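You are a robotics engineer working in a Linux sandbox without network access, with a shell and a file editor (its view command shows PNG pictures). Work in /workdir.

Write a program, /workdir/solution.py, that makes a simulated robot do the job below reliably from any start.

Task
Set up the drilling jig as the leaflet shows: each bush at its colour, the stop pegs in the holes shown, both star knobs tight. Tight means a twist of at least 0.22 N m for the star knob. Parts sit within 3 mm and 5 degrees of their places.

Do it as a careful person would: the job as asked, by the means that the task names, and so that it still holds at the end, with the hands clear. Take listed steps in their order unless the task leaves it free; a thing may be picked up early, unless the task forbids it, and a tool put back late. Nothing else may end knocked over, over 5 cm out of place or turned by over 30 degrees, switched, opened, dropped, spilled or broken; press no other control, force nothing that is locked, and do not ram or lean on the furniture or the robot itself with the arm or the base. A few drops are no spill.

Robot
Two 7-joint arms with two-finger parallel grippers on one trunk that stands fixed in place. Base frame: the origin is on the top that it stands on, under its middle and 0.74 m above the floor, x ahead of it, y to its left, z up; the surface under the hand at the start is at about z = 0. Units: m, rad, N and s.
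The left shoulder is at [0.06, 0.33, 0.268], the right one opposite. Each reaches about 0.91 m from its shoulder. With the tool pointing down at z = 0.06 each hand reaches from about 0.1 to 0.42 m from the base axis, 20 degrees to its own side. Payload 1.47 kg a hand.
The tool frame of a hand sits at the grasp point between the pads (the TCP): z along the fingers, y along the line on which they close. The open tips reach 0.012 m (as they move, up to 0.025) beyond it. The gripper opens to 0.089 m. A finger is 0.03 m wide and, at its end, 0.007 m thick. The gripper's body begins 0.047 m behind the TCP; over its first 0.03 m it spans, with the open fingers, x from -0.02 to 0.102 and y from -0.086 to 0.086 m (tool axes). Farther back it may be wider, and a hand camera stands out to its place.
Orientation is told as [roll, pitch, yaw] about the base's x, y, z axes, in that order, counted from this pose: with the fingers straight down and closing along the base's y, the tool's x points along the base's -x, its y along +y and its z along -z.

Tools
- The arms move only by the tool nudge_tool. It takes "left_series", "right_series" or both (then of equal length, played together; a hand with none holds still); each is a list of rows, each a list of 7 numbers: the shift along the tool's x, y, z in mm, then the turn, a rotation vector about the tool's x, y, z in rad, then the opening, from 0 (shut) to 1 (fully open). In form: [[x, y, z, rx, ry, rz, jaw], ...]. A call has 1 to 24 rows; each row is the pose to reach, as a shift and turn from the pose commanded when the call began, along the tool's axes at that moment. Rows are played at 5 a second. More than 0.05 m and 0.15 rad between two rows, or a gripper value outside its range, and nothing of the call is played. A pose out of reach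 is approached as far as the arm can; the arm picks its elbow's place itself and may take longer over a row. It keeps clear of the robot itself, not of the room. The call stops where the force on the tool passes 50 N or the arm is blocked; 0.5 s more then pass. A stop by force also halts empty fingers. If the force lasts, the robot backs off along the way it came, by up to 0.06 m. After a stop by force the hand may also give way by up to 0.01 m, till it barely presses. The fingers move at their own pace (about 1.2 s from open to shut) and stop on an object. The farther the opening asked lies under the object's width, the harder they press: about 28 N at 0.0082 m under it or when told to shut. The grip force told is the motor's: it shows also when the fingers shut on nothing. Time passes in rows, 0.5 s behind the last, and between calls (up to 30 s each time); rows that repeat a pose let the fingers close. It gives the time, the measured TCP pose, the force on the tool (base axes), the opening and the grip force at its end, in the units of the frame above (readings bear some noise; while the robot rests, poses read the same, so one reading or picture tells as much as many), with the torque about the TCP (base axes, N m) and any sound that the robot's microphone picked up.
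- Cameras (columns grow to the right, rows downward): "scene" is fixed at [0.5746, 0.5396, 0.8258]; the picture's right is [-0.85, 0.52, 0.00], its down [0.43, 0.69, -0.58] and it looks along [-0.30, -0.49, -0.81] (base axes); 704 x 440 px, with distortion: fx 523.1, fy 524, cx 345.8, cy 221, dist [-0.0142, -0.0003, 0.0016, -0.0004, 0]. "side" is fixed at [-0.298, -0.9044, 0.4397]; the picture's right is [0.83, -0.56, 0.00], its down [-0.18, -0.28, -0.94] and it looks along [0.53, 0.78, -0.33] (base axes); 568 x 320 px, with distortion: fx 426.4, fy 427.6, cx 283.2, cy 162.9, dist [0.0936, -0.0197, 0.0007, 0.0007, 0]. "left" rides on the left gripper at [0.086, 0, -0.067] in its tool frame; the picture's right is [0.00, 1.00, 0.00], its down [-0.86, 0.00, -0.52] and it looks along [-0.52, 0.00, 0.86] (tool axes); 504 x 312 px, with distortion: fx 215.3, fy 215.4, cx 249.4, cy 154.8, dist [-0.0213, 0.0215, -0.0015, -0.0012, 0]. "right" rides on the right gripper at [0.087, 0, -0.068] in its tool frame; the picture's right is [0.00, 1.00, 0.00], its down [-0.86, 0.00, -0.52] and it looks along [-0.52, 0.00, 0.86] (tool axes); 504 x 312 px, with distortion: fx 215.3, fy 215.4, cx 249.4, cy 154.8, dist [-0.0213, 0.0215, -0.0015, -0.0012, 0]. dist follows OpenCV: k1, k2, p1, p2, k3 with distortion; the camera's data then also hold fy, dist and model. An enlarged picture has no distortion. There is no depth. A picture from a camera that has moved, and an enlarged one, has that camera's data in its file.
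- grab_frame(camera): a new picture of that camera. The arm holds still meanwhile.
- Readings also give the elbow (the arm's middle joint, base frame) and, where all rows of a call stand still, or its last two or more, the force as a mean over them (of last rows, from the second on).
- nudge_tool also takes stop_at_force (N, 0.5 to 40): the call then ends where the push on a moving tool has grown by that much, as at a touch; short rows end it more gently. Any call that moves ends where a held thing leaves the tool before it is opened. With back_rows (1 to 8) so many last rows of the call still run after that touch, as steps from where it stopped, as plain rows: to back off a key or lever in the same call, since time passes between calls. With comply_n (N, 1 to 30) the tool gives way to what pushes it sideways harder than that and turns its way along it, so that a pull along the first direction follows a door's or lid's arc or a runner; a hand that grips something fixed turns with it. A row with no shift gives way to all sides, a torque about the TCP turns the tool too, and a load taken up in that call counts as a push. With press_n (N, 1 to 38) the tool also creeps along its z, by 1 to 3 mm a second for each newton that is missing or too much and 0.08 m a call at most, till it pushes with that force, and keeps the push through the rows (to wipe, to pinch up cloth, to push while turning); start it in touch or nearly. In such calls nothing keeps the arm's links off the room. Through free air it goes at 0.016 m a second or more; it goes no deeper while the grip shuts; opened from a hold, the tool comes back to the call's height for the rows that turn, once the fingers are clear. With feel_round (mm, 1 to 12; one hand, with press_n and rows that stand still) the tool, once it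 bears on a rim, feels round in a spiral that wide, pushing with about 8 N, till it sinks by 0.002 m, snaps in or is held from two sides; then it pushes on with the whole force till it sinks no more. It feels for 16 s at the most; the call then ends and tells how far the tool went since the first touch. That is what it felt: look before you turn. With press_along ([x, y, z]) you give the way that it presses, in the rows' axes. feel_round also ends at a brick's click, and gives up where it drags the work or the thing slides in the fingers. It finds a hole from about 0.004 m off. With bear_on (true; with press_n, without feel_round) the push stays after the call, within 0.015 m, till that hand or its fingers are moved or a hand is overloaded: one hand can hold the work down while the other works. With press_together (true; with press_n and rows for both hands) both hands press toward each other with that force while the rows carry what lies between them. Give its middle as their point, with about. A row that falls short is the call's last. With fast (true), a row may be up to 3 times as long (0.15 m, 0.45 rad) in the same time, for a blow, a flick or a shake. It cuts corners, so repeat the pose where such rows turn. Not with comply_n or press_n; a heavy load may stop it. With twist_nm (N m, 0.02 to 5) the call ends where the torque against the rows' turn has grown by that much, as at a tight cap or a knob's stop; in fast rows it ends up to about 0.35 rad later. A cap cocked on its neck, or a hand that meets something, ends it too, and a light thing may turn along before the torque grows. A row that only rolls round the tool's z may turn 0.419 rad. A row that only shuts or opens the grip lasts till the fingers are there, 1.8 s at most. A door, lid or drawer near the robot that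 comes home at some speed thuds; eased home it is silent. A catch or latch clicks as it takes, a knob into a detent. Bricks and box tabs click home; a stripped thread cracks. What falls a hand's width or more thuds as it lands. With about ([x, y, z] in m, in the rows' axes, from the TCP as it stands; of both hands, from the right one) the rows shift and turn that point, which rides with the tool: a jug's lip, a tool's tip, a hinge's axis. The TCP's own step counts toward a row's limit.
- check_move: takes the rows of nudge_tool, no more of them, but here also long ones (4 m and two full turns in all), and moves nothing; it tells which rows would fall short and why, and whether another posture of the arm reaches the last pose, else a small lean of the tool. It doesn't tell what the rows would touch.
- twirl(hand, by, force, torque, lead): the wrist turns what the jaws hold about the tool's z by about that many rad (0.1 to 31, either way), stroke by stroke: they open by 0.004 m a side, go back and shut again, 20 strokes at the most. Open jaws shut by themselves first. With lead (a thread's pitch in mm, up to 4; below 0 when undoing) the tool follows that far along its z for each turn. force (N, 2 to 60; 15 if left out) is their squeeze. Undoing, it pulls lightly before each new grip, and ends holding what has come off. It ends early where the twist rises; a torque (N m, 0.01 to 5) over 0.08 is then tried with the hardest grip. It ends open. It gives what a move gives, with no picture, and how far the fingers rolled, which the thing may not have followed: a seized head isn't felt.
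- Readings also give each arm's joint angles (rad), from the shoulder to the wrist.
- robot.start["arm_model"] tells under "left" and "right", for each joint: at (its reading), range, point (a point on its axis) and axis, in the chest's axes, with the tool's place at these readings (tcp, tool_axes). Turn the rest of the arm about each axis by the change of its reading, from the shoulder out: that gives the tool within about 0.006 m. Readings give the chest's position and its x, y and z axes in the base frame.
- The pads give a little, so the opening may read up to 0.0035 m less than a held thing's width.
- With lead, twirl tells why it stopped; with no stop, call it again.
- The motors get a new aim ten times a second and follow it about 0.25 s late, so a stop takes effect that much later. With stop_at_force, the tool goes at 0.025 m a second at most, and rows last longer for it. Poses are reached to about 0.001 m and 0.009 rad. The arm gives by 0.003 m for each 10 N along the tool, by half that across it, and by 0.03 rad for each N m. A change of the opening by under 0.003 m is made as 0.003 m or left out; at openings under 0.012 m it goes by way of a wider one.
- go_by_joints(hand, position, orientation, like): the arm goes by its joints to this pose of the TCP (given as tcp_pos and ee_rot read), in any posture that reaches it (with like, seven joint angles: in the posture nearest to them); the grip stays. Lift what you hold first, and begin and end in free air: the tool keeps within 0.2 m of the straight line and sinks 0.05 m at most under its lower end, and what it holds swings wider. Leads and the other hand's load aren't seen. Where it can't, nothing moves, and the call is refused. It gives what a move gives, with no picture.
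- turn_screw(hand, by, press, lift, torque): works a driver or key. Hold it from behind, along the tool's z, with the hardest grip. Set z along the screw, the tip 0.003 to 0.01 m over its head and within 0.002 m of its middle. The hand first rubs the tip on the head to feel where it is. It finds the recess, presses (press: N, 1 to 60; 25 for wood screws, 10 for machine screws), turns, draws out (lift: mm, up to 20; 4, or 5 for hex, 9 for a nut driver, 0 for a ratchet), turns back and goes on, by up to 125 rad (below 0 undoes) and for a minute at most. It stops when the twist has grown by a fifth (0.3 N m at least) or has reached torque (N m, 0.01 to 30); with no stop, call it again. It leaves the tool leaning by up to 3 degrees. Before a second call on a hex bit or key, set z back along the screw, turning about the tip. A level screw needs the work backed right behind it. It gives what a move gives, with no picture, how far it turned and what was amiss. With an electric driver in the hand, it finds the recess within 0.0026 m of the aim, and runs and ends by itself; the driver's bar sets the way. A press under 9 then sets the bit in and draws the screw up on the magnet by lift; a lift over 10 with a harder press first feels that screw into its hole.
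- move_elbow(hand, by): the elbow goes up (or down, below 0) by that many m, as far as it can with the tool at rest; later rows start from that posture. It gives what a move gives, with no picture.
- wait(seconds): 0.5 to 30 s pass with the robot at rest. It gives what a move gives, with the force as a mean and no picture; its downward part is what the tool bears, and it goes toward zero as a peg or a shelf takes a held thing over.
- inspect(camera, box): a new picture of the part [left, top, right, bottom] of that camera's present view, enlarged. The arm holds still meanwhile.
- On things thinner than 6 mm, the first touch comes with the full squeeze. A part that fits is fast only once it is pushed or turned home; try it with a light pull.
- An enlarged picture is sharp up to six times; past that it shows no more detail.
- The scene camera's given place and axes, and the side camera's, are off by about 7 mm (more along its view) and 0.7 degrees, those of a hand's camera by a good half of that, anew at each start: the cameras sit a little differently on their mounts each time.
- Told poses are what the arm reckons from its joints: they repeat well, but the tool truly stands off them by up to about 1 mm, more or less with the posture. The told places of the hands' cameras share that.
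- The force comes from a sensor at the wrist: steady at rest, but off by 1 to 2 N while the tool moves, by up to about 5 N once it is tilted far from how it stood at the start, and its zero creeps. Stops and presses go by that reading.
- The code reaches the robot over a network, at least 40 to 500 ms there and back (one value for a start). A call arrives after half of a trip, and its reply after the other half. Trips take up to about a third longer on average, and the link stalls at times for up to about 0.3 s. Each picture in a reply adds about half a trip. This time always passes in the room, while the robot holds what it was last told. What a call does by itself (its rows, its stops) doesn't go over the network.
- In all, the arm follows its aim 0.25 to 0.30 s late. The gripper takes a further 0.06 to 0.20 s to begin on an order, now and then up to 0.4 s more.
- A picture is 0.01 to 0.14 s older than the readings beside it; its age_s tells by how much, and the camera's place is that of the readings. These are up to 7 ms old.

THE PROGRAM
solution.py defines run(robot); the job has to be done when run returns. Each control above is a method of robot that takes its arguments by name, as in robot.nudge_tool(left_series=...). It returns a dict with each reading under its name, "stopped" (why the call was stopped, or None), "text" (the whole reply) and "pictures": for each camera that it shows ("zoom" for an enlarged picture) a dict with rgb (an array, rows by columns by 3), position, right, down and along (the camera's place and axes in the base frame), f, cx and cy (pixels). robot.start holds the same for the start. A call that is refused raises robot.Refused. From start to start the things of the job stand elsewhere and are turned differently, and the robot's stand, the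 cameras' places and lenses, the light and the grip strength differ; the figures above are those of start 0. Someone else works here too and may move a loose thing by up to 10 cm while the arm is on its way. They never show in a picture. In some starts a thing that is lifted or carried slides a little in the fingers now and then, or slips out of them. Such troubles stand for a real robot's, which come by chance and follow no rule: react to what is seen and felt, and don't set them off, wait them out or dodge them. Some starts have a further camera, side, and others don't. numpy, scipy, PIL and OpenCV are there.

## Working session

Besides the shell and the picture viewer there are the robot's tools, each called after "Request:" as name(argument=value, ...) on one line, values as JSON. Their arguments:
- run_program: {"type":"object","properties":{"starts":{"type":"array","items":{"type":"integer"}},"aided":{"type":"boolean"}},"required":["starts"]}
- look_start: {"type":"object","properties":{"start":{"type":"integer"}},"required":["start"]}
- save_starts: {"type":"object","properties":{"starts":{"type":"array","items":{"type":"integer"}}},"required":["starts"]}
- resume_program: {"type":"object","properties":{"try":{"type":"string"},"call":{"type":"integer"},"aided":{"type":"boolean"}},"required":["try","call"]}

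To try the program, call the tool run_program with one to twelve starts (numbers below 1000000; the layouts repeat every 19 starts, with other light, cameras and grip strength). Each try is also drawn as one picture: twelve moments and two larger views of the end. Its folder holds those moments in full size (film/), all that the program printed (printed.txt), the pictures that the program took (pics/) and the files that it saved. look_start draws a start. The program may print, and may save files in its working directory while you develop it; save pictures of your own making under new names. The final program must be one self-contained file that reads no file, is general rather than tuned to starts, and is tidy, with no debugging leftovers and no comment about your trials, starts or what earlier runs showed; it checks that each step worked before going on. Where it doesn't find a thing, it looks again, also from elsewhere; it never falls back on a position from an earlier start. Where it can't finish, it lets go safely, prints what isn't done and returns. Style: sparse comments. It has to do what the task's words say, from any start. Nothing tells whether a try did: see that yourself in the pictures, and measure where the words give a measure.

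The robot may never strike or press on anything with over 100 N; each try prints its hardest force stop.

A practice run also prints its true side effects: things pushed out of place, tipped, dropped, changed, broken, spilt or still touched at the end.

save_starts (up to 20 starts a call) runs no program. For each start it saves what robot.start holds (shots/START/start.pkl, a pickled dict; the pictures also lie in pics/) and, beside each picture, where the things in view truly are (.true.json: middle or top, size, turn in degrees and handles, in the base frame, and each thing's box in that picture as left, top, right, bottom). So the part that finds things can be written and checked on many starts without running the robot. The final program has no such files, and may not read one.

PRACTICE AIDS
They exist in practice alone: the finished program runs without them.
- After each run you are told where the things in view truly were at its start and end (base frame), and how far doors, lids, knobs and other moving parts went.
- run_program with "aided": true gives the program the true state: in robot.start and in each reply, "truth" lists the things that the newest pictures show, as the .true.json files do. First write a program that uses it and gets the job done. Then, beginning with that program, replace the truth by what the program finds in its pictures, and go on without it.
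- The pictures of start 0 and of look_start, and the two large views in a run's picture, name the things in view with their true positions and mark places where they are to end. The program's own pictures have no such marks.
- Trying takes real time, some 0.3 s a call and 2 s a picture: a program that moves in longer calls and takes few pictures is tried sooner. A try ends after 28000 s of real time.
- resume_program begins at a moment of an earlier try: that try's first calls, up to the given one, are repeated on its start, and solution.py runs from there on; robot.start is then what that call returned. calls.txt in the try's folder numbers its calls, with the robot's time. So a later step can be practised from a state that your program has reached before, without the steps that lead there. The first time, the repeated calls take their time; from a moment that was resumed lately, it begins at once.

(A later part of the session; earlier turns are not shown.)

```bash
cd /workdir && cat exp/e4.py exp/trace.py && grep -E "INSERT|PRESSED|held|seen|base|after|calibrated|no grasp|twirl|real time" runs/009_start4/log.txt | cut -c1-260 | head -150
```

```text
NAMES = {'pinned fence': ('fence', 18.5), 'riser block': ('riser', 15), 'guide bar': ('bar', 7), 'wide washer': ('washer', 1.25), 'star knob': ('knob', 12.5), 'brass stop peg': ('peg', 16), 'bush holder': ('holder', 11), **{c + ' drill bush': (c, 13.25) for c in BORES}}
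def from_truth(room, truth):
    for t in truth:
        yaw = np.radians(t['yaw'])
        if t['name'] == 'leaflet':
            room.leaflet = flat_pose(*t['centre'][:2], 0, yaw + np.pi / 2) @ pose((-0.0965, 0, 0))
        if t['name'] in NAMES:
            kind, h = NAMES[t['name']]
            if kind in ('fence', 'bar', 'holder'): yaw += np.pi / 2
            room.things.append(Thing(kind, flat_pose(*t['centre'][:2], t['centre'][2] - h * MM, yaw)))

def calibrate(room, arm):
    T = room.plate.T; views = []
    c = apply(T, [0, 0, 0.018])
    for yaw, pitch, d, dy in ((0, 0.54, 0.36, 0), (0, 0.2, 0.19, 0.08), (0, 0.2, 0.19, -0.08), (1.57, 0.0, 0.22, 0), (3.14, 0.3, 0.19, 0.08), (3.14, 0.3, 0.19, -0.08), (-1.57, 0.0, 0.22, 0), (-1.57, 0.5, 0.3, 0)):
        if room.go_to_see(arm, c + Y * dy, d, lambda back, R: abs(wrap(yaw_of(R) - np.pi - yaw)), pitches=(pitch,)):
            views.append(arm.look(corners_of(room.plate, grow=1.05)))
    sh = SHAPES['plate']; M = np.eye(4)
    for reach in (0.006, 0.003, 0.001, 0.001):
        obs = []
        for v in views:
            v.mount = M
            own, _ = fit([v], sh, T, (4, 4, 4, 0.3, 0.3, 1), reach)
            p, u, n, dk = visible_edges(v, sh, own); o, w = match_edges(v, u, n, dk, 2.0)
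            obs.append((v, p, u + o[:, None] * n, n, w))
        def res(x):
            Mx = M @ pose(x[:3] * MM, turn(x[3:6] * MM)); Tn = moved_by(T, np.r_[x[6:9], 0, 0, x[9]] * MM); r = []
            for v, p, u, n, w in obs:
                v.mount = Mx; r.append(((v.project(apply(Tn, p)) - u) * n).sum(1) * w)
            return np.r_[np.concatenate(r), x * 0.05]
        x = least_squares(res, np.zeros(10), loss='soft_l1', f_scale=0.5).x
        M = M @ pose(x[:3] * MM, turn(x[3:6] * MM)); T = moved_by(T, np.r_[x[6:9], 0, 0, x[9]] * MM)
    arm.mount = M; room.plate.T = T
    log('calibrated', arm.side, len(views), M[:3, 3] * 1e3, np.degrees(turn_of(M[:3, :3])), T[:3, 3] * 1e3, np.degrees(yaw_of(T)))

def do(room, H, arm, thing, goal, offsets=(0,), base=None):
    base = base or room.plate
    width, low, entry = HOLDS[thing.kind]; width *= MM; entry *= MM
    solids = room.solids([thing]); best = []
    n = TURNS.get(thing.kind, 12)
    for cost, G in upright_grasps(thing):
        if cost > 0.8: continue
        c, gap = H.pose_cost(arm, thing.T @ inv(G), [width + 0.008, width + 0.014], solids)
        if c is not None: best.append((cost + c, len(best), G, gap))
    for _, _, G, gap in sorted(best):
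        if room.posture(arm, thing.T @ inv(G)) is None: continue
        places = [(H.pose_cost(arm, g @ inv(G), [width + 0.006], solids)[0], k, g) for k in range(n) for g in [goal @ flat_pose(0, 0, 0, 2 * np.pi * k / n)] if not (thing.kind == 'bar' and k)]
        places = [p for p in places if p[0] is not None and room.posture(arm, p[2] @ inv(G)) is not None]
        if places and room.travel(arm, shifted(thing.T @ inv(G), Z * (0.12 if n == 2 else 0.07))): break
    else:
        log('no grasp', thing.kind); return
    goal = min(places)[2]
    arm.set_gap(gap + 0.02)
    v = arm.look(corners_of(thing, grow=1.3))
    T, sc = fit([v], thing.shape, thing.T, (3, 3, 0.3, 0, 0, 3), 3 * MM); log('seen', thing.kind, round(sc, 2), (T - thing.T)[:3, 3] * 1e3); thing.T = T
    arm.opening = gap
    at = T @ inv(G)
    arm.follow([shifted(at, Z * 0.03)]); arm.settle(shifted(at, Z * 0.03), 0.4 * MM)
    arm.follow([at], step=0.01, stop_at_force=10)
    arm.set_gap(0.0 if thing.kind != 'washer' else width - 0.009)
    arm.held, arm.grasp = thing, inv(arm.T) @ thing.T
    arm.follow([shifted(arm.T, Z * 0.07)], step=0.02)
    H.measure_held(arm)
    rel = inv(base.T) @ goal
    log(room.travel(arm, shifted(goal @ inv(arm.grasp), Z * (entry + 0.06))))
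    H.measure_held(arm)
    v = arm.look(goal[:3, 3] + np.array([[x, y, 0] for x in (-.06, .06) for y in (-.06, .06)]))
    T, sc = fit([v], base.shape, base.T, (1, 1, 0.4, 0, 0, 0.3), 1.5 * MM, H.screens([base])); log('base', round(sc, 2), (T - base.T)[:3, 3] * 1e3, np.degrees(yaw_of(T)))
    goal = T @ rel
    for off in offsets:
        at = shifted(goal, X * off * MM) @ inv(arm.grasp)
        above = shifted(at, Z * (entry + 0.005))
        arm.follow([above]); arm.settle(above, 0.15 * MM)
        if off == offsets[0]: arm.look(corners_of(thing, goal @ pose((0, 0, entry)), 1.5))
        end = {'washer': 0.004, 'knob': -0.001}.get(thing.kind, -0.001)
        st = arm.follow([shifted(at, Z * end)], step=0.005, stop_at_force=8)
        log('INSERT', thing.kind, 'off', off, 'left to go', ((arm.T @ arm.grasp)[:3, 3] - goal[:3, 3]) * 1e3, 'F', arm.force, st)
        if off != offsets[-1]: arm.follow([shifted(arm.T, Z * (above[2, 3] - arm.T[2, 3]))], step=0.01)
    if thing.kind == 'knob':
        for i in range(3):
            r = arm.call('twirl', hand=arm.side, by=12.0, force=15, torque=0.35, lead=1.25); log(r['text'][-400:])
            if 'twist' in r['text']: break
    elif thing.kind != 'washer':
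        arm.call('nudge_tool', **arm.rows([arm.T] * 6), press_n=15)
        log('PRESSED', ((arm.T @ arm.grasp)[:3, 3] - goal[:3, 3]) * 1e3, arm.force)
    arm.set_gap(width + 0.008); arm.held = None; thing.T = goal
    arm.follow([shifted(arm.T, Z * 0.08)], step=0.02)
    arm.set_gap(0.07)
    v = arm.look(corners_of(thing, grow=1.4))
    T, sc = fit([v], thing.shape, thing.T, (2, 2, 3, 0, 0, 3), 3 * MM); log('after', thing.kind, round(sc, 2), (T - thing.T)[:3, 3] * 1e3)
    if thing.kind == 'bar': thing.T = T

def run(robot):
    room = Room(robot); H = Hands(room); L, R = room.arms
    try:
        for arm in room.arms:
            arm.follow([shifted(arm.T, Z * max(0.0, 0.37 - arm.T[2, 3]))])
        for arm in room.arms:
            room.park(arm)
        room.plate = Thing('plate', flat_pose(0.355, 0.05, 0)); room.things.append(room.plate)
        from_truth(room, robot.start['truth'])
        for arm in room.arms: calibrate(room, arm)
        get = lambda k: [t for t in room.things if t.kind == k]
        at = lambda x, y, z: room.plate.T @ pose(np.array([x, y, z]) * MM)
        OFF = (2.5, 1.5, 0.8, 0)
        do(room, H, R, get('fence')[0], at(32, 0, 5), OFF)
        for t, s, o in zip(get('riser'), STUDS, (OFF, (0,))): do(room, H, L, t, at(*s, 18), o)
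        bar = get('bar')[0]
        do(room, H, L, bar, at(10, 0, 48), OFF)
        for t, s, o in zip(get('washer'), STUDS, (OFF, (0,))): do(room, H, L, t, at(*s, 62), o)
        for t, s, o in zip(get('knob'), STUDS, ((1.5, 0), (0,))): do(room, H, R, t, at(*s, 64.5), o)
        for c, h, o in zip(BORES, BUSH_HOLES, (OFF, (0,), (0,), (0,))): do(room, H, R, get(c)[0], bar.T @ pose(np.array([*h, 0.5]) * MM), o, bar)
        for t, s, o in zip(get('peg'), PEG_HOLES[1:], (OFF, (0,))): do(room, H, R, t, at(*s, 4), o)
        room.park(R)
    finally:
        save_shots()
import pickle, time
np.set_printoptions(precision=3, suppress=True, linewidth=220)
LOG = open('log.txt', 'a'); SHOTS = []; T0 = time.time(); NCALL = [0]
def log(*a):
    print(*a, file=LOG, flush=True)
_call = Arm.call
def call(self, name, **kw):
    t = time.time()
    try:
        r = _call(self, name, **kw)
    except Trouble as e:
        log('   !! refused', name, e); raise
    NCALL[0] += 1
    opts = {k: v for k, v in kw.items() if not k.endswith('series') and k not in ('position', 'orientation', 'like', 'hand', 'camera')}
    head = f'   #{NCALL[0]} {self.side[0]} {name} {time.time() - t:.1f}s'
    if name == 'check_move':
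        if 'fall short' in r['text']: log(head, r['text'][17:200])
    elif name not in ('inspect', 'grab_frame'):
        known = ('time_s', 'left_', 'right_', 'chest', 'left joints', 'right joints')
        extra = ' | '.join(l for l in r['text'].split('\n') if not l.startswith(known))
        log(head, f"t={r.get('time_s')}", len(kw.get(self.side + '_series', [])), opts or '', 'p', self.T[:3, 3] * 1e3, 'F', self.force, 'gap %.1f' % (self.gap * 1e3), 'q', self.q.round(2), extra)
    return r
Arm.call = call
_look = Arm.look
def look(self, *a, **k):
    v = _look(self, *a, **k)
    import sys
    f = sys._getframe(1)
    SHOTS.append(dict(tag=f'{f.f_back.f_code.co_name}.{f.f_code.co_name}', call=NCALL[0], hand=self.side, data=dict(rgb=v.rgb, position=v.told[:3, 3], right=v.told[:3, 0], down=v.told[:3, 1], along=v.told[:3, 2], f=v.f[0], fy=v.f[1], cx=v.centre[0], cy=v.centre[1], dist=v.dist),
                      T={self.side: v.tool}, gap={self.side: self.gap}, mount=self.mount.copy(), truth=self.state.get('truth')))
    log(f'   #{NCALL[0]} {self.side[0]} picture {len(SHOTS) - 1} {SHOTS[-1]["tag"]} zoom {v.f[0] / 215.3:.1f}')
    return v
Arm.look = look
def save_shots():
    pickle.dump(SHOTS, open('shots.pkl', 'wb')); log('real time', time.time() - T0, 'cpu', time.process_time())
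calibrated left 8 [-1.695  4.424 -7.887] [-0.034  0.085 -0.213] [355.518  50.112  -0.958] 0.09713411094200176
calibrated right 8 [-3.229  3.081  1.313] [ 0.064 -0.084  0.515] [355.23   50.624  -0.925] 0.010403715025822673
seen fence 0.97 [ 0.7   -0.279 -0.043]
   #50 r picture 17 do.measure_held zoom 1.1
held fence 0.84 [-0.684  0.614  1.031] [ 0.295  0.158 -0.052]
   #52 r picture 18 do.measure_held zoom 1.1
held fence 0.91 [-0.469  0.041  0.684] [-0.106 -0.381  0.032]
base 0.98 [ 0.19   0.064 -0.199] -0.002485558478033761
INSERT fence off 2.5 left to go [ 2.308  0.368 12.872] F [ 0.1 -0.7 -0.1] stopped in row 4 (right hand): the force on the tool changed by as much as was asked; the commanded pose now lies on the row's line, as far along as the tool got
INSERT fence off 1.5 left to go [ 0.019 -1.127 10.566] F [-0.7 -0.5 -0.8] stopped in row 4 (right hand): the force on the tool changed by as much as was asked; the commanded pose now lies on the row's line, as far along as the tool got
INSERT fence off 0.8 left to go [ 0.086 -1.134 10.07 ] F [ 0.3  0.1 -1.4] stopped in row 4 (right hand): the force on the tool changed by as much as was asked; the commanded pose now lies on the row's line, as far along as the tool got
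INSERT fence off 0 left to go [ 0.321 -0.928 -0.233] F [-2.3 -5.1  2.5] None
PRESSED [ 0.321 -0.928 -0.233] [-5.2 -7.  14.3]
after fence 0.93 [-0.136  0.04   0.36 ]
seen riser 0.66 [ 1.198 -0.718 -0.106]
   #100 l picture 23 do.measure_held zoom 3.1
held riser 0.64 [-2.745  0.328  0.622] [-0.06   0.257  0.272]
   #104 l picture 24 do.measure_held zoom 3.1
held riser 0.63 [-0.14  -0.039  0.029] [ 0.084 -0.529  0.02 ]
base 0.96 [ 0.433 -0.492  0.043] 0.1026296307416551
INSERT riser off 2.5 left to go [ 3.366  0.263 55.016] F [-0.1  0.   0.2] stopped in row 3 (left hand): the force on the tool changed by as much as was asked; the commanded pose now lies on the row's line, as far along as the tool got
INSERT riser off 1.5 left to go [ 2.066 -0.337 54.816] F [0.  0.1 0.5] stopped in row 3 (left hand): the force on the tool changed by as much as was asked; the commanded pose now lies on the row's line, as far along as the tool got
INSERT riser off 0.8 left to go [ 0.906  0.135 54.621] F [-0.6  0.3  0.7] stopped in row 3 (left hand): the force on the tool changed by as much as was asked; the commanded pose now lies on the row's line, as far along as the tool got
INSERT riser off 0 left to go [ 0.429  0.235 54.021] F [-0.7  0.5  0.6] stopped in row 3 (left hand): the force on the tool changed by as much as was asked; the commanded pose now lies on the row's line, as far along as the tool got
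PRESSED [ 0.252  0.409 53.834] [-6.2  4.1 14.6]
after riser 0.71 [-0.1    0.108 -0.049]
seen riser 0.67 [ 1.398 -0.138 -0.081]
   #151 l picture 29 do.measure_held zoom 3.1
held riser 0.62 [-2.465  0.069  0.481] [ 0.308 -0.038 -0.413]
   #155 l picture 30 do.measure_held zoom 3.1
held riser 0.62 [-0.134 -0.088  0.197] [-0.133  0.161  0.04 ]
base 0.88 [-0.091 -0.114 -0.065] 0.0956612936438825
INSERT riser off 0 left to go [-0.068  1.37   0.465] F [-0.5  0.7  0.4] stopped in row 12 (left hand): the force on the tool changed by as much as was asked; the commanded pose now lies on the row's line, as far along as the tool got
PRESSED [-0.039  1.07  -0.035] [-5.3  6.6 15.1]
after riser 0.73 [ 0.698 -0.375  0.005]
seen bar 0.9 [ 0.482 -0.223  0.025]
   #177 l picture 35 do.measure_held zoom 1.0
held bar 0.78 [-0.47   0.587 -0.263] [ 0.067  0.362 -0.072]
   #179 l picture 36 do.measure_held zoom 1.0
held bar 0.69 [-0.239  0.068  0.297] [ 0.006 -0.101  0.   ]
base 0.99 [ 0.305 -0.943 -0.128] 0.03864274559776197
INSERT bar off 2.5 left to go [ 2.288 -0.6   25.745] F [-0.4  0.1 -1.2] stopped in row 3 (left hand): the force on the tool changed by as much as was asked; the commanded pose now lies on the row's line, as far along as the tool got
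INSERT bar off 1.5 left to go [ 1.782  0.674 25.545] F [ 0.1  0.4 -2.3] stopped in row 3 (left hand): the force on the tool changed by as much as was asked; the commanded pose now lies on the row's line, as far along as the tool got
INSERT bar off 0.8 left to go [ 0.187  0.276 24.348] F [-0.8  0.1 -2.5] stopped in row 3 (left hand): the force on the tool changed by as much as was asked; the commanded pose now lies on the row's line, as far along as the tool got
INSERT bar off 0 left to go [-0.614  0.275  7.748] F [-0.4  0.4 -2.3] stopped in row 7 (left hand): the force on the tool changed by as much as was asked; the commanded pose now lies on the row's line, as far along as the tool got
PRESSED [-0.414  0.275  0.248] [-7.8  4.6 12.7]
after bar 0.85 [ 0.671 -0.013  0.622]
no grasp washer
no grasp washer
seen knob 0.7 [ 0.183  0.952 -0.02 ]
   #227 r picture 41 do.measure_held zoom 3.3
held knob 0.78 [-1.052  0.578  1.034] [-0.029  0.303 -0.062]
   #231 r picture 42 do.measure_held zoom 3.4
held knob 0.76 [-0.424  0.059  0.262] [-0.086 -0.322 -0.076]
base 0.98 [-0.152 -0.416 -0.   ] -0.0015584940869146323
INSERT knob off 1.5 left to go [-1.642 -2.953  7.13 ] F [ 0.8 -0.3 -0.7] stopped in row 3 (right hand): the force on the tool changed by as much as was asked; the commanded pose now lies on the row's line, as far along as the tool got
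INSERT knob off 0 left to go [-0.019  0.659  8.308] F [ 0.3 -0.2 -0.4] stopped in row 3 (right hand): the force on the tool changed by as much as was asked; the commanded pose now lies on the row's line, as far along as the tool got
   #247 r twirl 45.5s t=349.2 0 {'by': 12.0, 'force': 15, 'torque': 0.35, 'lead': 1.25} p [364.8 150.2 103.6] F [ 0.2 -0.3 -0.5] gap 51.7 q [ 1.23  0.47 -0.26  1.8   0.16  0.87  2.44] fingers rolled: 12.008 | strokes: 5
   #248 r twirl 38.5s t=390.1 0 {'by': 12.0, 'force': 15, 'torque': 0.35, 'lead': 1.25} p [365.  150.4 102.9] F [ 0.2 -0.2 -0.7] gap 51.7 q [ 1.98  1.1  -1.38  1.71  1.11  1.34  3.07] stops so far: 1 | stopped: the arm was blocked (arm near the robot's body); 
   #249 r twirl 47.3s t=441.9 0 {'by': 12.0, 'force': 15, 'torque': 0.35, 'lead': 1.25} p [365.  150.8 100.7] F [ 0.1 -0.4 -0.6] gap 59.6 q [ 1.5   0.54 -0.58  1.78  0.35  0.92  2.91] stops so far: 1 | fingers rolled: 12.008 | strokes: 5
after knob 0.69 [0.096 1.014 2.137]
seen knob 0.71 [ 0.659  0.221 -0.059]
   #266 r picture 47 do.measure_held zoom 3.4
held knob 0.78 [-0.31   0.307  0.617] [0.004 0.863 0.028]
   #270 r picture 48 do.measure_held zoom 3.4
held knob 0.77 [-0.312  0.03   0.207] [-0.057 -0.157 -0.015]
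base 0.98 [ 0.097 -0.151 -0.005] -0.04618785340406371
INSERT knob off 0 left to go [-0.054 -0.71   7.653] F [-0.1 -0.7 -0.5] stopped in row 3 (right hand): the force on the tool changed by as much as was asked; the commanded pose now lies on the row's line, as far along as the tool got
   #279 r twirl 43.2s t=520.3 0 {'by': 12.0, 'force': 15, 'torque': 0.35, 'lead': 1.25} p [365.  -49.7 102.8] F [ 0.2 -0.3 -1.1] gap 51.7 q [0.52 0.02 0.22 2.42 0.   0.7  2.26] stops so far: 1 | fingers rolled: 12.008 | strokes: 5
   #280 r twirl 47.5s t=572.7 0 {'by': 12.0, 'force': 15, 'torque': 0.35, 'lead': 1.25} p [365.1 -49.9 100.1] F [-0.4 -0.4 -1.3] gap 51.7 q [0.43 0.02 0.31 2.43 0.   0.69 1.7 ] stops so far: 1 | fingers rolled: 12.008 | strokes: 5
   #281 r twirl 47.4s t=625.0 0 {'by': 12.0, 'force': 15, 'torque': 0.35, 'lead': 1.25} p [365.2 -50.2  97.9] F [-0.7 -0.6 -1.4] gap 51.7 q [ 0.39  0.02  0.35  2.44 -0.01  0.66  1.15] stops so far: 1 | fingers rolled: 12.008 | strokes: 5
after knob 0.66 [-0.373  0.432  0.468]
seen red 0.77 [ 0.145  0.177 -0.087]
   #300 r picture 53 do.measure_held zoom 4.5
held red 0.76 [-2.25   0.141  1.54 ] [-0.2   -0.836 -0.   ]
   #305 r picture 54 do.measure_held zoom 4.6
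held red 0.73 [-0.029  0.061  0.073] [-0.099  0.182 -0.001]
base 0.86 [-0.517  1.017 -0.171] 0.05150628103049423
INSERT red off 2.5 left to go [ 2.882  0.177 11.948] F [-0.5 -0.5 -1.6] stopped in row 4 (right hand): the force on the tool changed by as much as was asked; the commanded pose now lies on the row's line, as far along as the tool got
INSERT red off 1.5 left to go [ 0.689 -0.838 11.359] F [-1.  -0.9 -1.7] stopped in row 3 (right hand): the force on the tool changed by as much as was asked; the commanded pose now lies on the row's line, as far along as the tool got
INSERT red off 0.8 left to go [ 1.256 -0.009 11.645] F [-0.7 -0.5 -1.1] stopped in row 3 (right hand): the force on the tool changed by as much as was asked; the commanded pose now lies on the row's line, as far along as the tool got
INSERT red off 0 left to go [ 0.205 -1.033 10.353] F [-0.4 -0.6 -1.5] stopped in row 4 (right hand): the force on the tool changed by as much as was asked; the commanded pose now lies on the row's line, as far along as the tool got
PRESSED [0.526 0.349 3.546] [-3.5 -6.6 13. ]
after red 0.3 [-0.229 -0.787  1.102]
seen yellow 0.65 [0.485 0.71  0.018]
   #351 r picture 59 do.measure_held zoom 4.6
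held yellow 0.7 [-2.234  0.646  2.188] [-0.071 -0.559  0.   ]
   #355 r picture 60 do.measure_held zoom 4.7
held yellow 0.68 [-0.173  0.128  0.184] [-0.193  0.039 -0.001]
base 0.83 [-0.803  1.379 -0.117] 0.06041189685230126
INSERT yellow off 0 left to go [ 0.034 -0.01  11.937] F [-0.6 -0.5 -1. ] stopped in row 3 (right hand): the force on the tool changed by as much as was asked; the commanded pose now lies on the row's line, as far along as the tool got
PRESSED [ 1.818  2.813 11.521] [-3.2 -3.9 15. ]
after yellow 0.14 [-0.94   0.709 -0.394]
seen green 0.61 [0.449 0.236 0.046]
   #380 r picture 65 do.measure_held zoom 4.6
held green 0.61 [-2.202  0.595  2.307] [ 0.032 -0.552  0.   ]
   #384 r picture 66 do.measure_held zoom 4.6
held green 0.61 [-0.096  0.029  0.084] [ 0.095 -0.103  0.001]
base 0.81 [-0.475  1.725 -0.124] 0.00537495925732563
INSERT green off 0 left to go [ 0.618 -0.093 11.83 ] F [-0.1 -0.9 -0.4] stopped in row 4 (right hand): the force on the tool changed by as much as was asked; the commanded pose now lies on the row's line, as far along as the tool got
PRESSED [ 0.866  0.274 11.823] [-4.2 -6.6 14.4]
after green 0.14 [-1.344  0.733  0.404]
seen blue 0.68 [ 0.267  0.6   -0.014]
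   #409 r picture 71 do.measure_held zoom 5.2
held blue 0.66 [-1.021 -0.503  0.261] [-0.398 -0.917 -0.127]
   #414 r picture 72 do.measure_held zoom 5.2
held blue 0.65 [ 0.     0.059 -0.129] [-0.159 -0.229 -0.053]
base 0.56 [-0.368  0.287  0.028] -0.06182005657843843
INSERT blue off 0 left to go [-0.088  0.265 10.798] F [-0.5 -1.  -0.8] stopped in row 4 (right hand): the force on the tool changed by as much as was asked; the commanded pose now lies on the row's line, as far along as the tool got
PRESSED [0.7   2.122 8.098] [-5.7 -7.3 13.4]
after blue 0.44 [ 0.303  0.289 -0.416]
seen peg 0.47 [ 1.082  0.34  -0.029]
   #441 r picture 77 do.measure_held zoom 4.0
held peg 0.49 [-0.352  0.72   0.889] [ 0.102  0.861 -0.001]
   #446 r picture 78 do.measure_held zoom 4.0
held peg 0.61 [-0.996  0.278  0.61 ] [-0.234 -0.696  0.002]
base 0.95 [ 0.08   0.255 -0.134] 0.010467876808588844
INSERT peg off 2.5 left to go [ 2.851  0.269 13.232] F [ 0.2 -0.5 -1.2] stopped in row 4 (right hand): the force on the tool changed by as much as was asked; the commanded pose now lies on the row's line, as far along as the tool got
INSERT peg off 1.5 left to go [ 0.113 -1.068  9.853] F [-1.6 -1.  -2.4] stopped in row 4 (right hand): the force on the tool changed by as much as was asked; the commanded pose now lies on the row's line, as far along as the tool got
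INSERT peg off 0.8 left to go [ 0.404 -0.712 11.346] F [-0.3 -1.1 -1.6] stopped in row 4 (right hand): the force on the tool changed by as much as was asked; the commanded pose now lies on the row's line, as far along as the tool got
INSERT peg off 0 left to go [-0.433 -0.867 -0.16 ] F [-0.1 -3.1 -0.2] None
PRESSED [-0.433 -0.967 -0.36 ] [ -4.3 -10.5  14.8]
after peg 0.79 [-0.233  0.002  0.276]
seen peg 0.5 [ 1.244 -0.071 -0.037]
   #495 r picture 83 do.measure_held zoom 4.0
held peg 0.53 [-0.32   0.205  1.712] [ 0.46   1.687 -0.004]
   #500 r picture 84 do.measure_held zoom 4.1
held peg 0.68 [-2.863 -0.245  1.616] [ 0.226 -2.513 -0.002]
base 0.96 [-0.202  0.001 -0.125] 0.009776324622682906
INSERT peg off 0 left to go [ 0.134  0.291 11.803] F [-0.3 -0.5 -1.2] stopped in row 5 (right hand): the force on the tool changed by as much as was asked; the commanded pose now lies on the row's line, as far along as the tool got
PRESSED [ 1.718  1.304 11.29 ] [-1.6 -4.2 13.9]
after peg 0.11 [ 0.706 -1.41  -0.078]
real time 884.5045711994171 cpu 21.169402386
```

```bash
cd /workdir && cat src/00_head.py src/10_geom.py src/12_solids.py src/14_parts.py src/16_leaflet_geom.py
```

```text
"""Sets up the drilling jig as its leaflet shows. Lengths are in metres, poses are 4x4 matrices."""
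import functools
import itertools

import cv2
import numpy as np
from scipy import ndimage
from scipy.optimize import least_squares
from scipy.spatial.transform import Rotation

MM = 1e-3
X, Y, Z = np.eye(3)
DOWN = np.diag([-1.0, 1.0, -1.0])
# ---------------------------------------------------------------- geometry

def unit(v):
    v = np.asarray(v, float)
    return v / (np.linalg.norm(v, axis=-1, keepdims=True) + 1e-12)


def wrap(angle, period=2 * np.pi):
    return (angle + period / 2) % period - period / 2


def turn(vector):
    return cv2.Rodrigues(np.asarray(vector, float))[0]


def turn_of(R):
    return Rotation.from_matrix(R).as_rotvec()


def pose(p=(0, 0, 0), R=None):
    T = np.eye(4)
    T[:3, 3] = p
    if R is not None:
        T[:3, :3] = R
    return T


def flat_pose(x, y, z, yaw=0.0):
    return pose((x, y, z), turn(Z * yaw))


def inv(T):
    return pose(-T[:3, :3].T @ T[:3, 3], T[:3, :3].T)


def apply(T, points):
    return np.asarray(points, float) @ T[:3, :3].T + T[:3, 3]


def shifted(T, by):
    return pose(T[:3, 3] + by, T[:3, :3])


def yaw_of(T):
    return np.arctan2(T[1, 0], T[0, 0])


def tilt_of(T):
    return np.arccos(np.clip(T[2, 2], -1, 1))


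def between(A, B):
    """Distance and angle between two poses."""
    return np.linalg.norm(B[:3, 3] - A[:3, 3]), np.linalg.norm(turn_of(A[:3, :3].T @ B[:3, :3]))


def blend(A, B, s):
    return pose(A[:3, 3] + s * (B[:3, 3] - A[:3, 3]), A[:3, :3] @ turn(s * turn_of(A[:3, :3].T @ B[:3, :3])))


def tool_down(yaw, pitch=0.0):
    return turn(Z * yaw) @ turn(Y * pitch) @ DOWN


class View:
    """A picture with its camera. The camera's pose is the told one times the mount's correction."""

    def __init__(self, data, mount=None):
        self.rgb = np.asarray(data['rgb'])
        self.height, self.width = self.rgb.shape[:2]
        u, _, vt = np.linalg.svd(np.column_stack([data['right'], data['down'], data['along']]))
        self.told = pose(data['position'], u @ vt)
        self.mount = np.eye(4) if mount is None else mount
        self.f = np.array([data['f'], data.get('fy', data['f'])])
        self.centre = np.array([data['cx'], data['cy']], float)
        self.dist = np.asarray(data.get('dist', np.zeros(5)), float)

    @property
    def T(self):
        return self.told @ self.mount

    def _distort(self, n):
        k1, k2, p1, p2, k3 = self.dist
        x, y = n[..., 0], n[..., 1]
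        r2 = np.minimum(x * x + y * y, 2.5)
        g = 1 + r2 * (k1 + r2 * (k2 + r2 * k3))
        return np.stack([x * g + 2 * p1 * x * y + p2 * (r2 + 2 * x * x),
                         y * g + p1 * (r2 + 2 * y * y) + 2 * p2 * x * y], -1)

    def project(self, points):
        c = apply(inv(self.T), points)
        n = c[..., :2] / np.maximum(c[..., 2:], 1e-4)
        return (self._distort(n) if self.dist.any() else n) * self.f + self.centre

    def rays(self, pixels):
        seen = (np.asarray(pixels, float) - self.centre) / self.f
        n = seen
        for _ in range(6 if self.dist.any() else 0):
            n = n + seen - self._distort(n)
        return unit(np.concatenate([n, np.ones(n.shape[:-1] + (1,))], -1) @ self.T[:3, :3].T)

    def on_level(self, pixels, z):
        d, eye = self.rays(pixels), self.T[:3, 3]
        return eye + d * ((z - eye[2]) / np.minimum(d[..., 2:], -1e-3))

    def inside(self, pixels, margin=0):
        return ((pixels >= margin) & (pixels <= np.array([self.width, self.height]) - 1 - margin)).all(-1)
class Solid:
    """A box, or a cylinder along its z (round)."""

    def __init__(self, T, half, round=False):
        self.T, self.half, self.round = T, np.asarray(half, float), round

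    def moved(self, T):
        return Solid(T @ self.T, self.half, self.round)

    def distance(self, points):
        p = (points - self.T[:3, 3]) @ self.T[:3, :3]
        if self.round:
            d = np.stack([np.hypot(p[..., 0], p[..., 1]), np.abs(p[..., 2])], -1) - self.half[1:]
        else:
            d = np.abs(p) - self.half
        return np.linalg.norm(np.maximum(d, 0), axis=-1) + np.minimum(d.max(-1), 0)

    def hides(self, eye, points, grow=0.0):
        back = inv(self.T)
        o = apply(back, eye)
        d = apply(back, points) - o
        d[np.abs(d) < 1e-9] = 1e-9
        half = self.half + grow
        a, b = (-half - o) / d, (half - o) / d
        enter, leave = np.minimum(a, b).max(-1), np.maximum(a, b).min(-1)
        if self.round:
            dd = (d[..., :2] ** 2).sum(-1)
            mid = -(d[..., :2] @ o[:2]) / dd
            room = mid ** 2 - (o[:2] @ o[:2] - half[0] ** 2) / dd
            span = np.where(room > 0, np.sqrt(np.abs(room)), -1)
            enter, leave = np.maximum(enter, mid - span), np.minimum(leave, mid + span)
        return (enter < leave) & (enter < 1) & (leave > 0)

    def surface(self, step):
        along = [np.linspace(-h, h, max(2, int(2 * h / step) + 2)) for h in self.half]
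        if self.round:
            angles = np.linspace(0, 2 * np.pi, max(10, int(6.3 * self.half[0] / step)), endpoint=False)
            rim = self.half[0] * np.column_stack([np.cos(angles), np.sin(angles)])
            p = np.array([[*xy, z] for z in along[2] for xy in rim] + [[0, 0, z] for z in along[2][[0, -1]]])
        else:
            p = np.stack(np.meshgrid(*along), -1).reshape(-1, 3)
            p = p[(np.abs(p) > self.half - 1e-9).any(1)]
        return apply(self.T, p)


def box(x, y, z):
    """A box from its three ranges in mm."""
    r = np.array([x, y, z], float) * MM
    return Solid(pose(r.mean(1)), np.abs(r[:, 1] - r[:, 0]) / 2)


def rod(radius, z, at=(0, 0)):
    """An upright cylinder, in mm."""
    return Solid(pose(np.array([*at, (z[0] + z[1]) / 2]) * MM), np.array([radius, radius, (z[1] - z[0]) / 2]) * MM, True)


def outline(corners, step, dark=0, closed=True):
    """Edge samples (point, tangent, dark) along a polygon in mm; dark is 1 where its inside is the darker side."""
    c = np.array(corners, float) * MM
    rows = []
    for a, b in zip(c, np.roll(c, -1, 0) if closed else c[1:]):
        n = max(1, round(np.linalg.norm(b - a) / (step * MM)))
        rows += [[*(a + (b - a) * (i + 0.5) / n), *unit(b - a), dark] for i in range(n)]
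    return np.array(rows)


def ring(radius, z, at=(0, 0), dark=0, n=36):
    a = (np.arange(n) + 0.5) * 2 * np.pi / n
    c, s = np.cos(a), np.sin(a)
    return np.column_stack([(at[0] + radius * c) * MM, (at[1] + radius * s) * MM, np.full(n, z * MM),
                            -s, c, np.zeros(n), np.full(n, dark)])


def frame(half_x, half_y, z, step, dark=0):
    return outline([(-half_x, -half_y, z), (half_x, -half_y, z), (half_x, half_y, z), (-half_x, half_y, z)], step, dark)


def posts(half_x, half_y, z, step):
    return np.vstack([outline([(i * half_x, j * half_y, z[0]), (i * half_x, j * half_y, z[1])], step, closed=False)
                      for i in (-1, 1) for j in (-1, 1)])


class Shape:
    """A part's solids and visible edges in its own frame; barrels are rods whose outlines show."""

    def __init__(self, solids, edges, barrels=()):
        self.solids, self.edges, self.barrels = solids, np.vstack(edges), barrels

    def seen_from(self, eye):
        rows = [self.edges]
        for b in self.barrels:
            to_eye, r = (eye - b.T[:3, 3])[:2], b.half[0]
            if np.linalg.norm(to_eye) > 3 * r:
                swing = np.arccos(r / np.linalg.norm(to_eye))
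                for a in np.arctan2(to_eye[1], to_eye[0]) + np.array([-swing, swing]):
                    rows.append([[*(b.T[:3, 3] + [r * np.cos(a), r * np.sin(a), z]), 0, 0, 1, 0]
                                 for z in np.linspace(-0.8, 0.8, 7) * b.half[2]])
        rows = np.vstack(rows)
        for s in self.solids:
            rows = rows[~s.hides(eye, rows[:, :3], -0.15 * MM)]
        return rows
# ---------------------------------------------------------------- the parts, in mm; z is up as assembled

PLATE_TOP, BAR_TOP, STUD_TOP = 18.0, 62.0, 72.0
STUDS = [(10, 100), (10, -100)]
PEG_HOLES = [(-42, y) for y in (80, 40, 0, -40, -80)]
BUSH_HOLES = [(0, y) for y in (54, 18, -18, -54)]
HOLDER_HOLES = [(-24, y) for y in range(-100, 101, 40)]
BORES = {'red': 2.9, 'yellow': 3.9, 'green': 4.95, 'blue': 5.95}


def star(radius, lobe, z):
    a = np.arange(72) * np.pi / 36
    r = radius + lobe * np.cos(6 * a)
    return outline(np.column_stack([r * np.cos(a), r * np.sin(a), np.full(72, z)]), 99)


def bush_shape(bore):
    head, shank = rod(11, (13.5, 26.1)), rod(7.8, (0, 13.5))
    return Shape([rod(10.5, (13.5, 26.5)), head, shank],
                 [ring(10.5, 26.5), ring(bore, 26.5, dark=1), ring(11, 13.7), ring(7.7, 0, n=24), ring(bore, 0, n=24)],
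                 [head, shank])


def peg_shape():
    head, shank = rod(11, (14, 32)), rod(7.8, (0, 14))
    return Shape([head, shank], [ring(11, 32, n=48), ring(11, 14), ring(7.5, 0, n=24)], [head, shank])


def fence_shape():
    pins = [rod(3.8, (0, 13), (0, y)) for y in (-50, 50)]
    ends = [outline([(-9, y, 13), (9, y, 13), (9, y, 37), (-9, y, 37)], 1.5) for y in (-75, 75)]
    sides = [outline([(x, -75, z), (x, 75, z)], 4, closed=False) for x in (-9, 9) for z in (13, 37)]
    return Shape([box((-9, 9), (-75, 75), (13, 37))] + pins, ends + sides, pins)


SHAPES = {
    'plate': Shape([box((-70, 70), (-140, 140), (0, PLATE_TOP))] + [rod(4, (PLATE_TOP, STUD_TOP), s) for s in STUDS],
                   [frame(70.1, 140.1, PLATE_TOP, 6, -1)] + [ring(8.1, PLATE_TOP, h, 1, 24) for h in PEG_HOLES]
                   + [ring(4.0, PLATE_TOP, (32, y), 1, 16) for y in (-50, 50)]),
    'holder': Shape([box((-44, 44), (-122, 122), (0, 22))],
                    [frame(44, 122, 22, 6, -1)] + [ring(8.5, 22, h, 1, 12) for h in HOLDER_HOLES]),
    'fence': fence_shape(),
    'riser': Shape([box((-18, 18), (-18, 18), (0, 30))],
                   [frame(18, 18, 30, 2), ring(4.5, 30, dark=1), frame(18, 18, 0, 5), posts(18, 18, (0, 30), 5),
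                    ring(4.5, 0, dark=1)]),
    'bar': Shape([box((-19, 19), (-120, 120), (0, 14))],
                 [frame(19, 120, 14, 4)] + [ring(8.2, 14, h) for h in BUSH_HOLES]
                 + [ring(4.5, 14, (0, y), n=20) for y in (-100, 100)]),
    'washer': Shape([rod(12, (0, 2.5))], [ring(12, 2.5, n=48), ring(4.3, 2.5)]),
    'knob': Shape([rod(17, (12, 25)), rod(8, (0, 12))],
                  [ring(8.1, 25, dark=-1), ring(4.25, 25, dark=1), star(17.4, 1.9, 24.4)]),
    'peg': peg_shape(),
    **{colour: bush_shape(bore) for colour, bore in BORES.items()},
}


class Thing:
    def __init__(self, kind, T, score=1.0):
        self.kind, self.T, self.score = kind, T, score
        self.shape = SHAPES[kind]
        self.fitted = False

    def solids(self, T=None):
        own = [rod(20, (12, 25)), rod(8, (0, 12))] if self.kind == 'knob' else self.shape.solids
        return [s.moved(self.T if T is None else T) for s in own]

    @property
    def middle(self):
        return apply(self.T, self.shape.solids[0].T[:3, 3])


# ---------------------------------------------------------------- the robot's hand

FULL_GAP = 0.0888


def tip_reach(gap):
    """How far the fingertips reach beyond the TCP; the fingers swing on a link."""
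    return np.sqrt(0.055 ** 2 - (gap / 2 - 0.009) ** 2) - 0.0299


def finger_solids(gap):
    h, tip = gap / 2 / MM, tip_reach(gap) / MM
    parts = [((-16, 16), (h, h + 7), (tip - 42, tip)), ((-9, 9), (h + 6, h + 13), (tip - 45, tip - 10)),
             ((-16, 16), (h, h + 21), (tip - 70, tip - 42)), ((-9, 9), (h + 20, h + 34), (tip - 80, tip - 53)),
             ((-9, 9), (h + 33, min(h + 52, 87)), (tip - 95, tip - 63))]
    return [box(x, side * np.array(y), z) for x, y, z in parts for side in (-1, 1)]


HAND_BODY = [box((-24, 33), (-55, 55), (-87, -47)), box((-38, 39), (-55, 55), (-165, -87)),
             box((-58, -30), (-28, 28), (-126, -86)), box((75, 114), (-15, 15), (-104, -66)),
             box((38, 80), (-7, 7), (-132, -96))]
HAND_POINTS = np.vstack([s.surface(0.011) for s in HAND_BODY])
CAMERA = pose((0.086, 0, -0.067), turn(Y * -0.5431) @ turn(Z * np.pi / 2))


@functools.lru_cache(maxsize=None)
def finger_points(gap_mm):
    return np.vstack([s.surface(0.004 if i < 4 else 0.008) for i, s in enumerate(finger_solids(gap_mm * MM))])


def clearance(points, solids, cap=0.05):
    """The least distance from points to solids, told up to cap."""
    low, high = points.min(0), points.max(0)
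    middle, radius = (low + high) / 2, np.linalg.norm(high - low) / 2
    for s in solids:
        if s.distance(middle) - radius < cap:
            cap = min(cap, s.distance(points).min())
    return cap
LEAFLET_LEAN = np.radians(28.0)
# The leaflet's frame lies at the middle of its lower edge; in SHEET, x runs up the sheet and y to its left.
SHEET = pose(R=turn(Y * (LEAFLET_LEAN - np.pi / 2)))
LEAFLET_SOLIDS = [box((0, 300), (-212, 212), (-10, 1)).moved(SHEET), box((60, 200), (-212, 212), (0, 110)),
                  box((115, 200), (-212, 212), (0, 215))]
```

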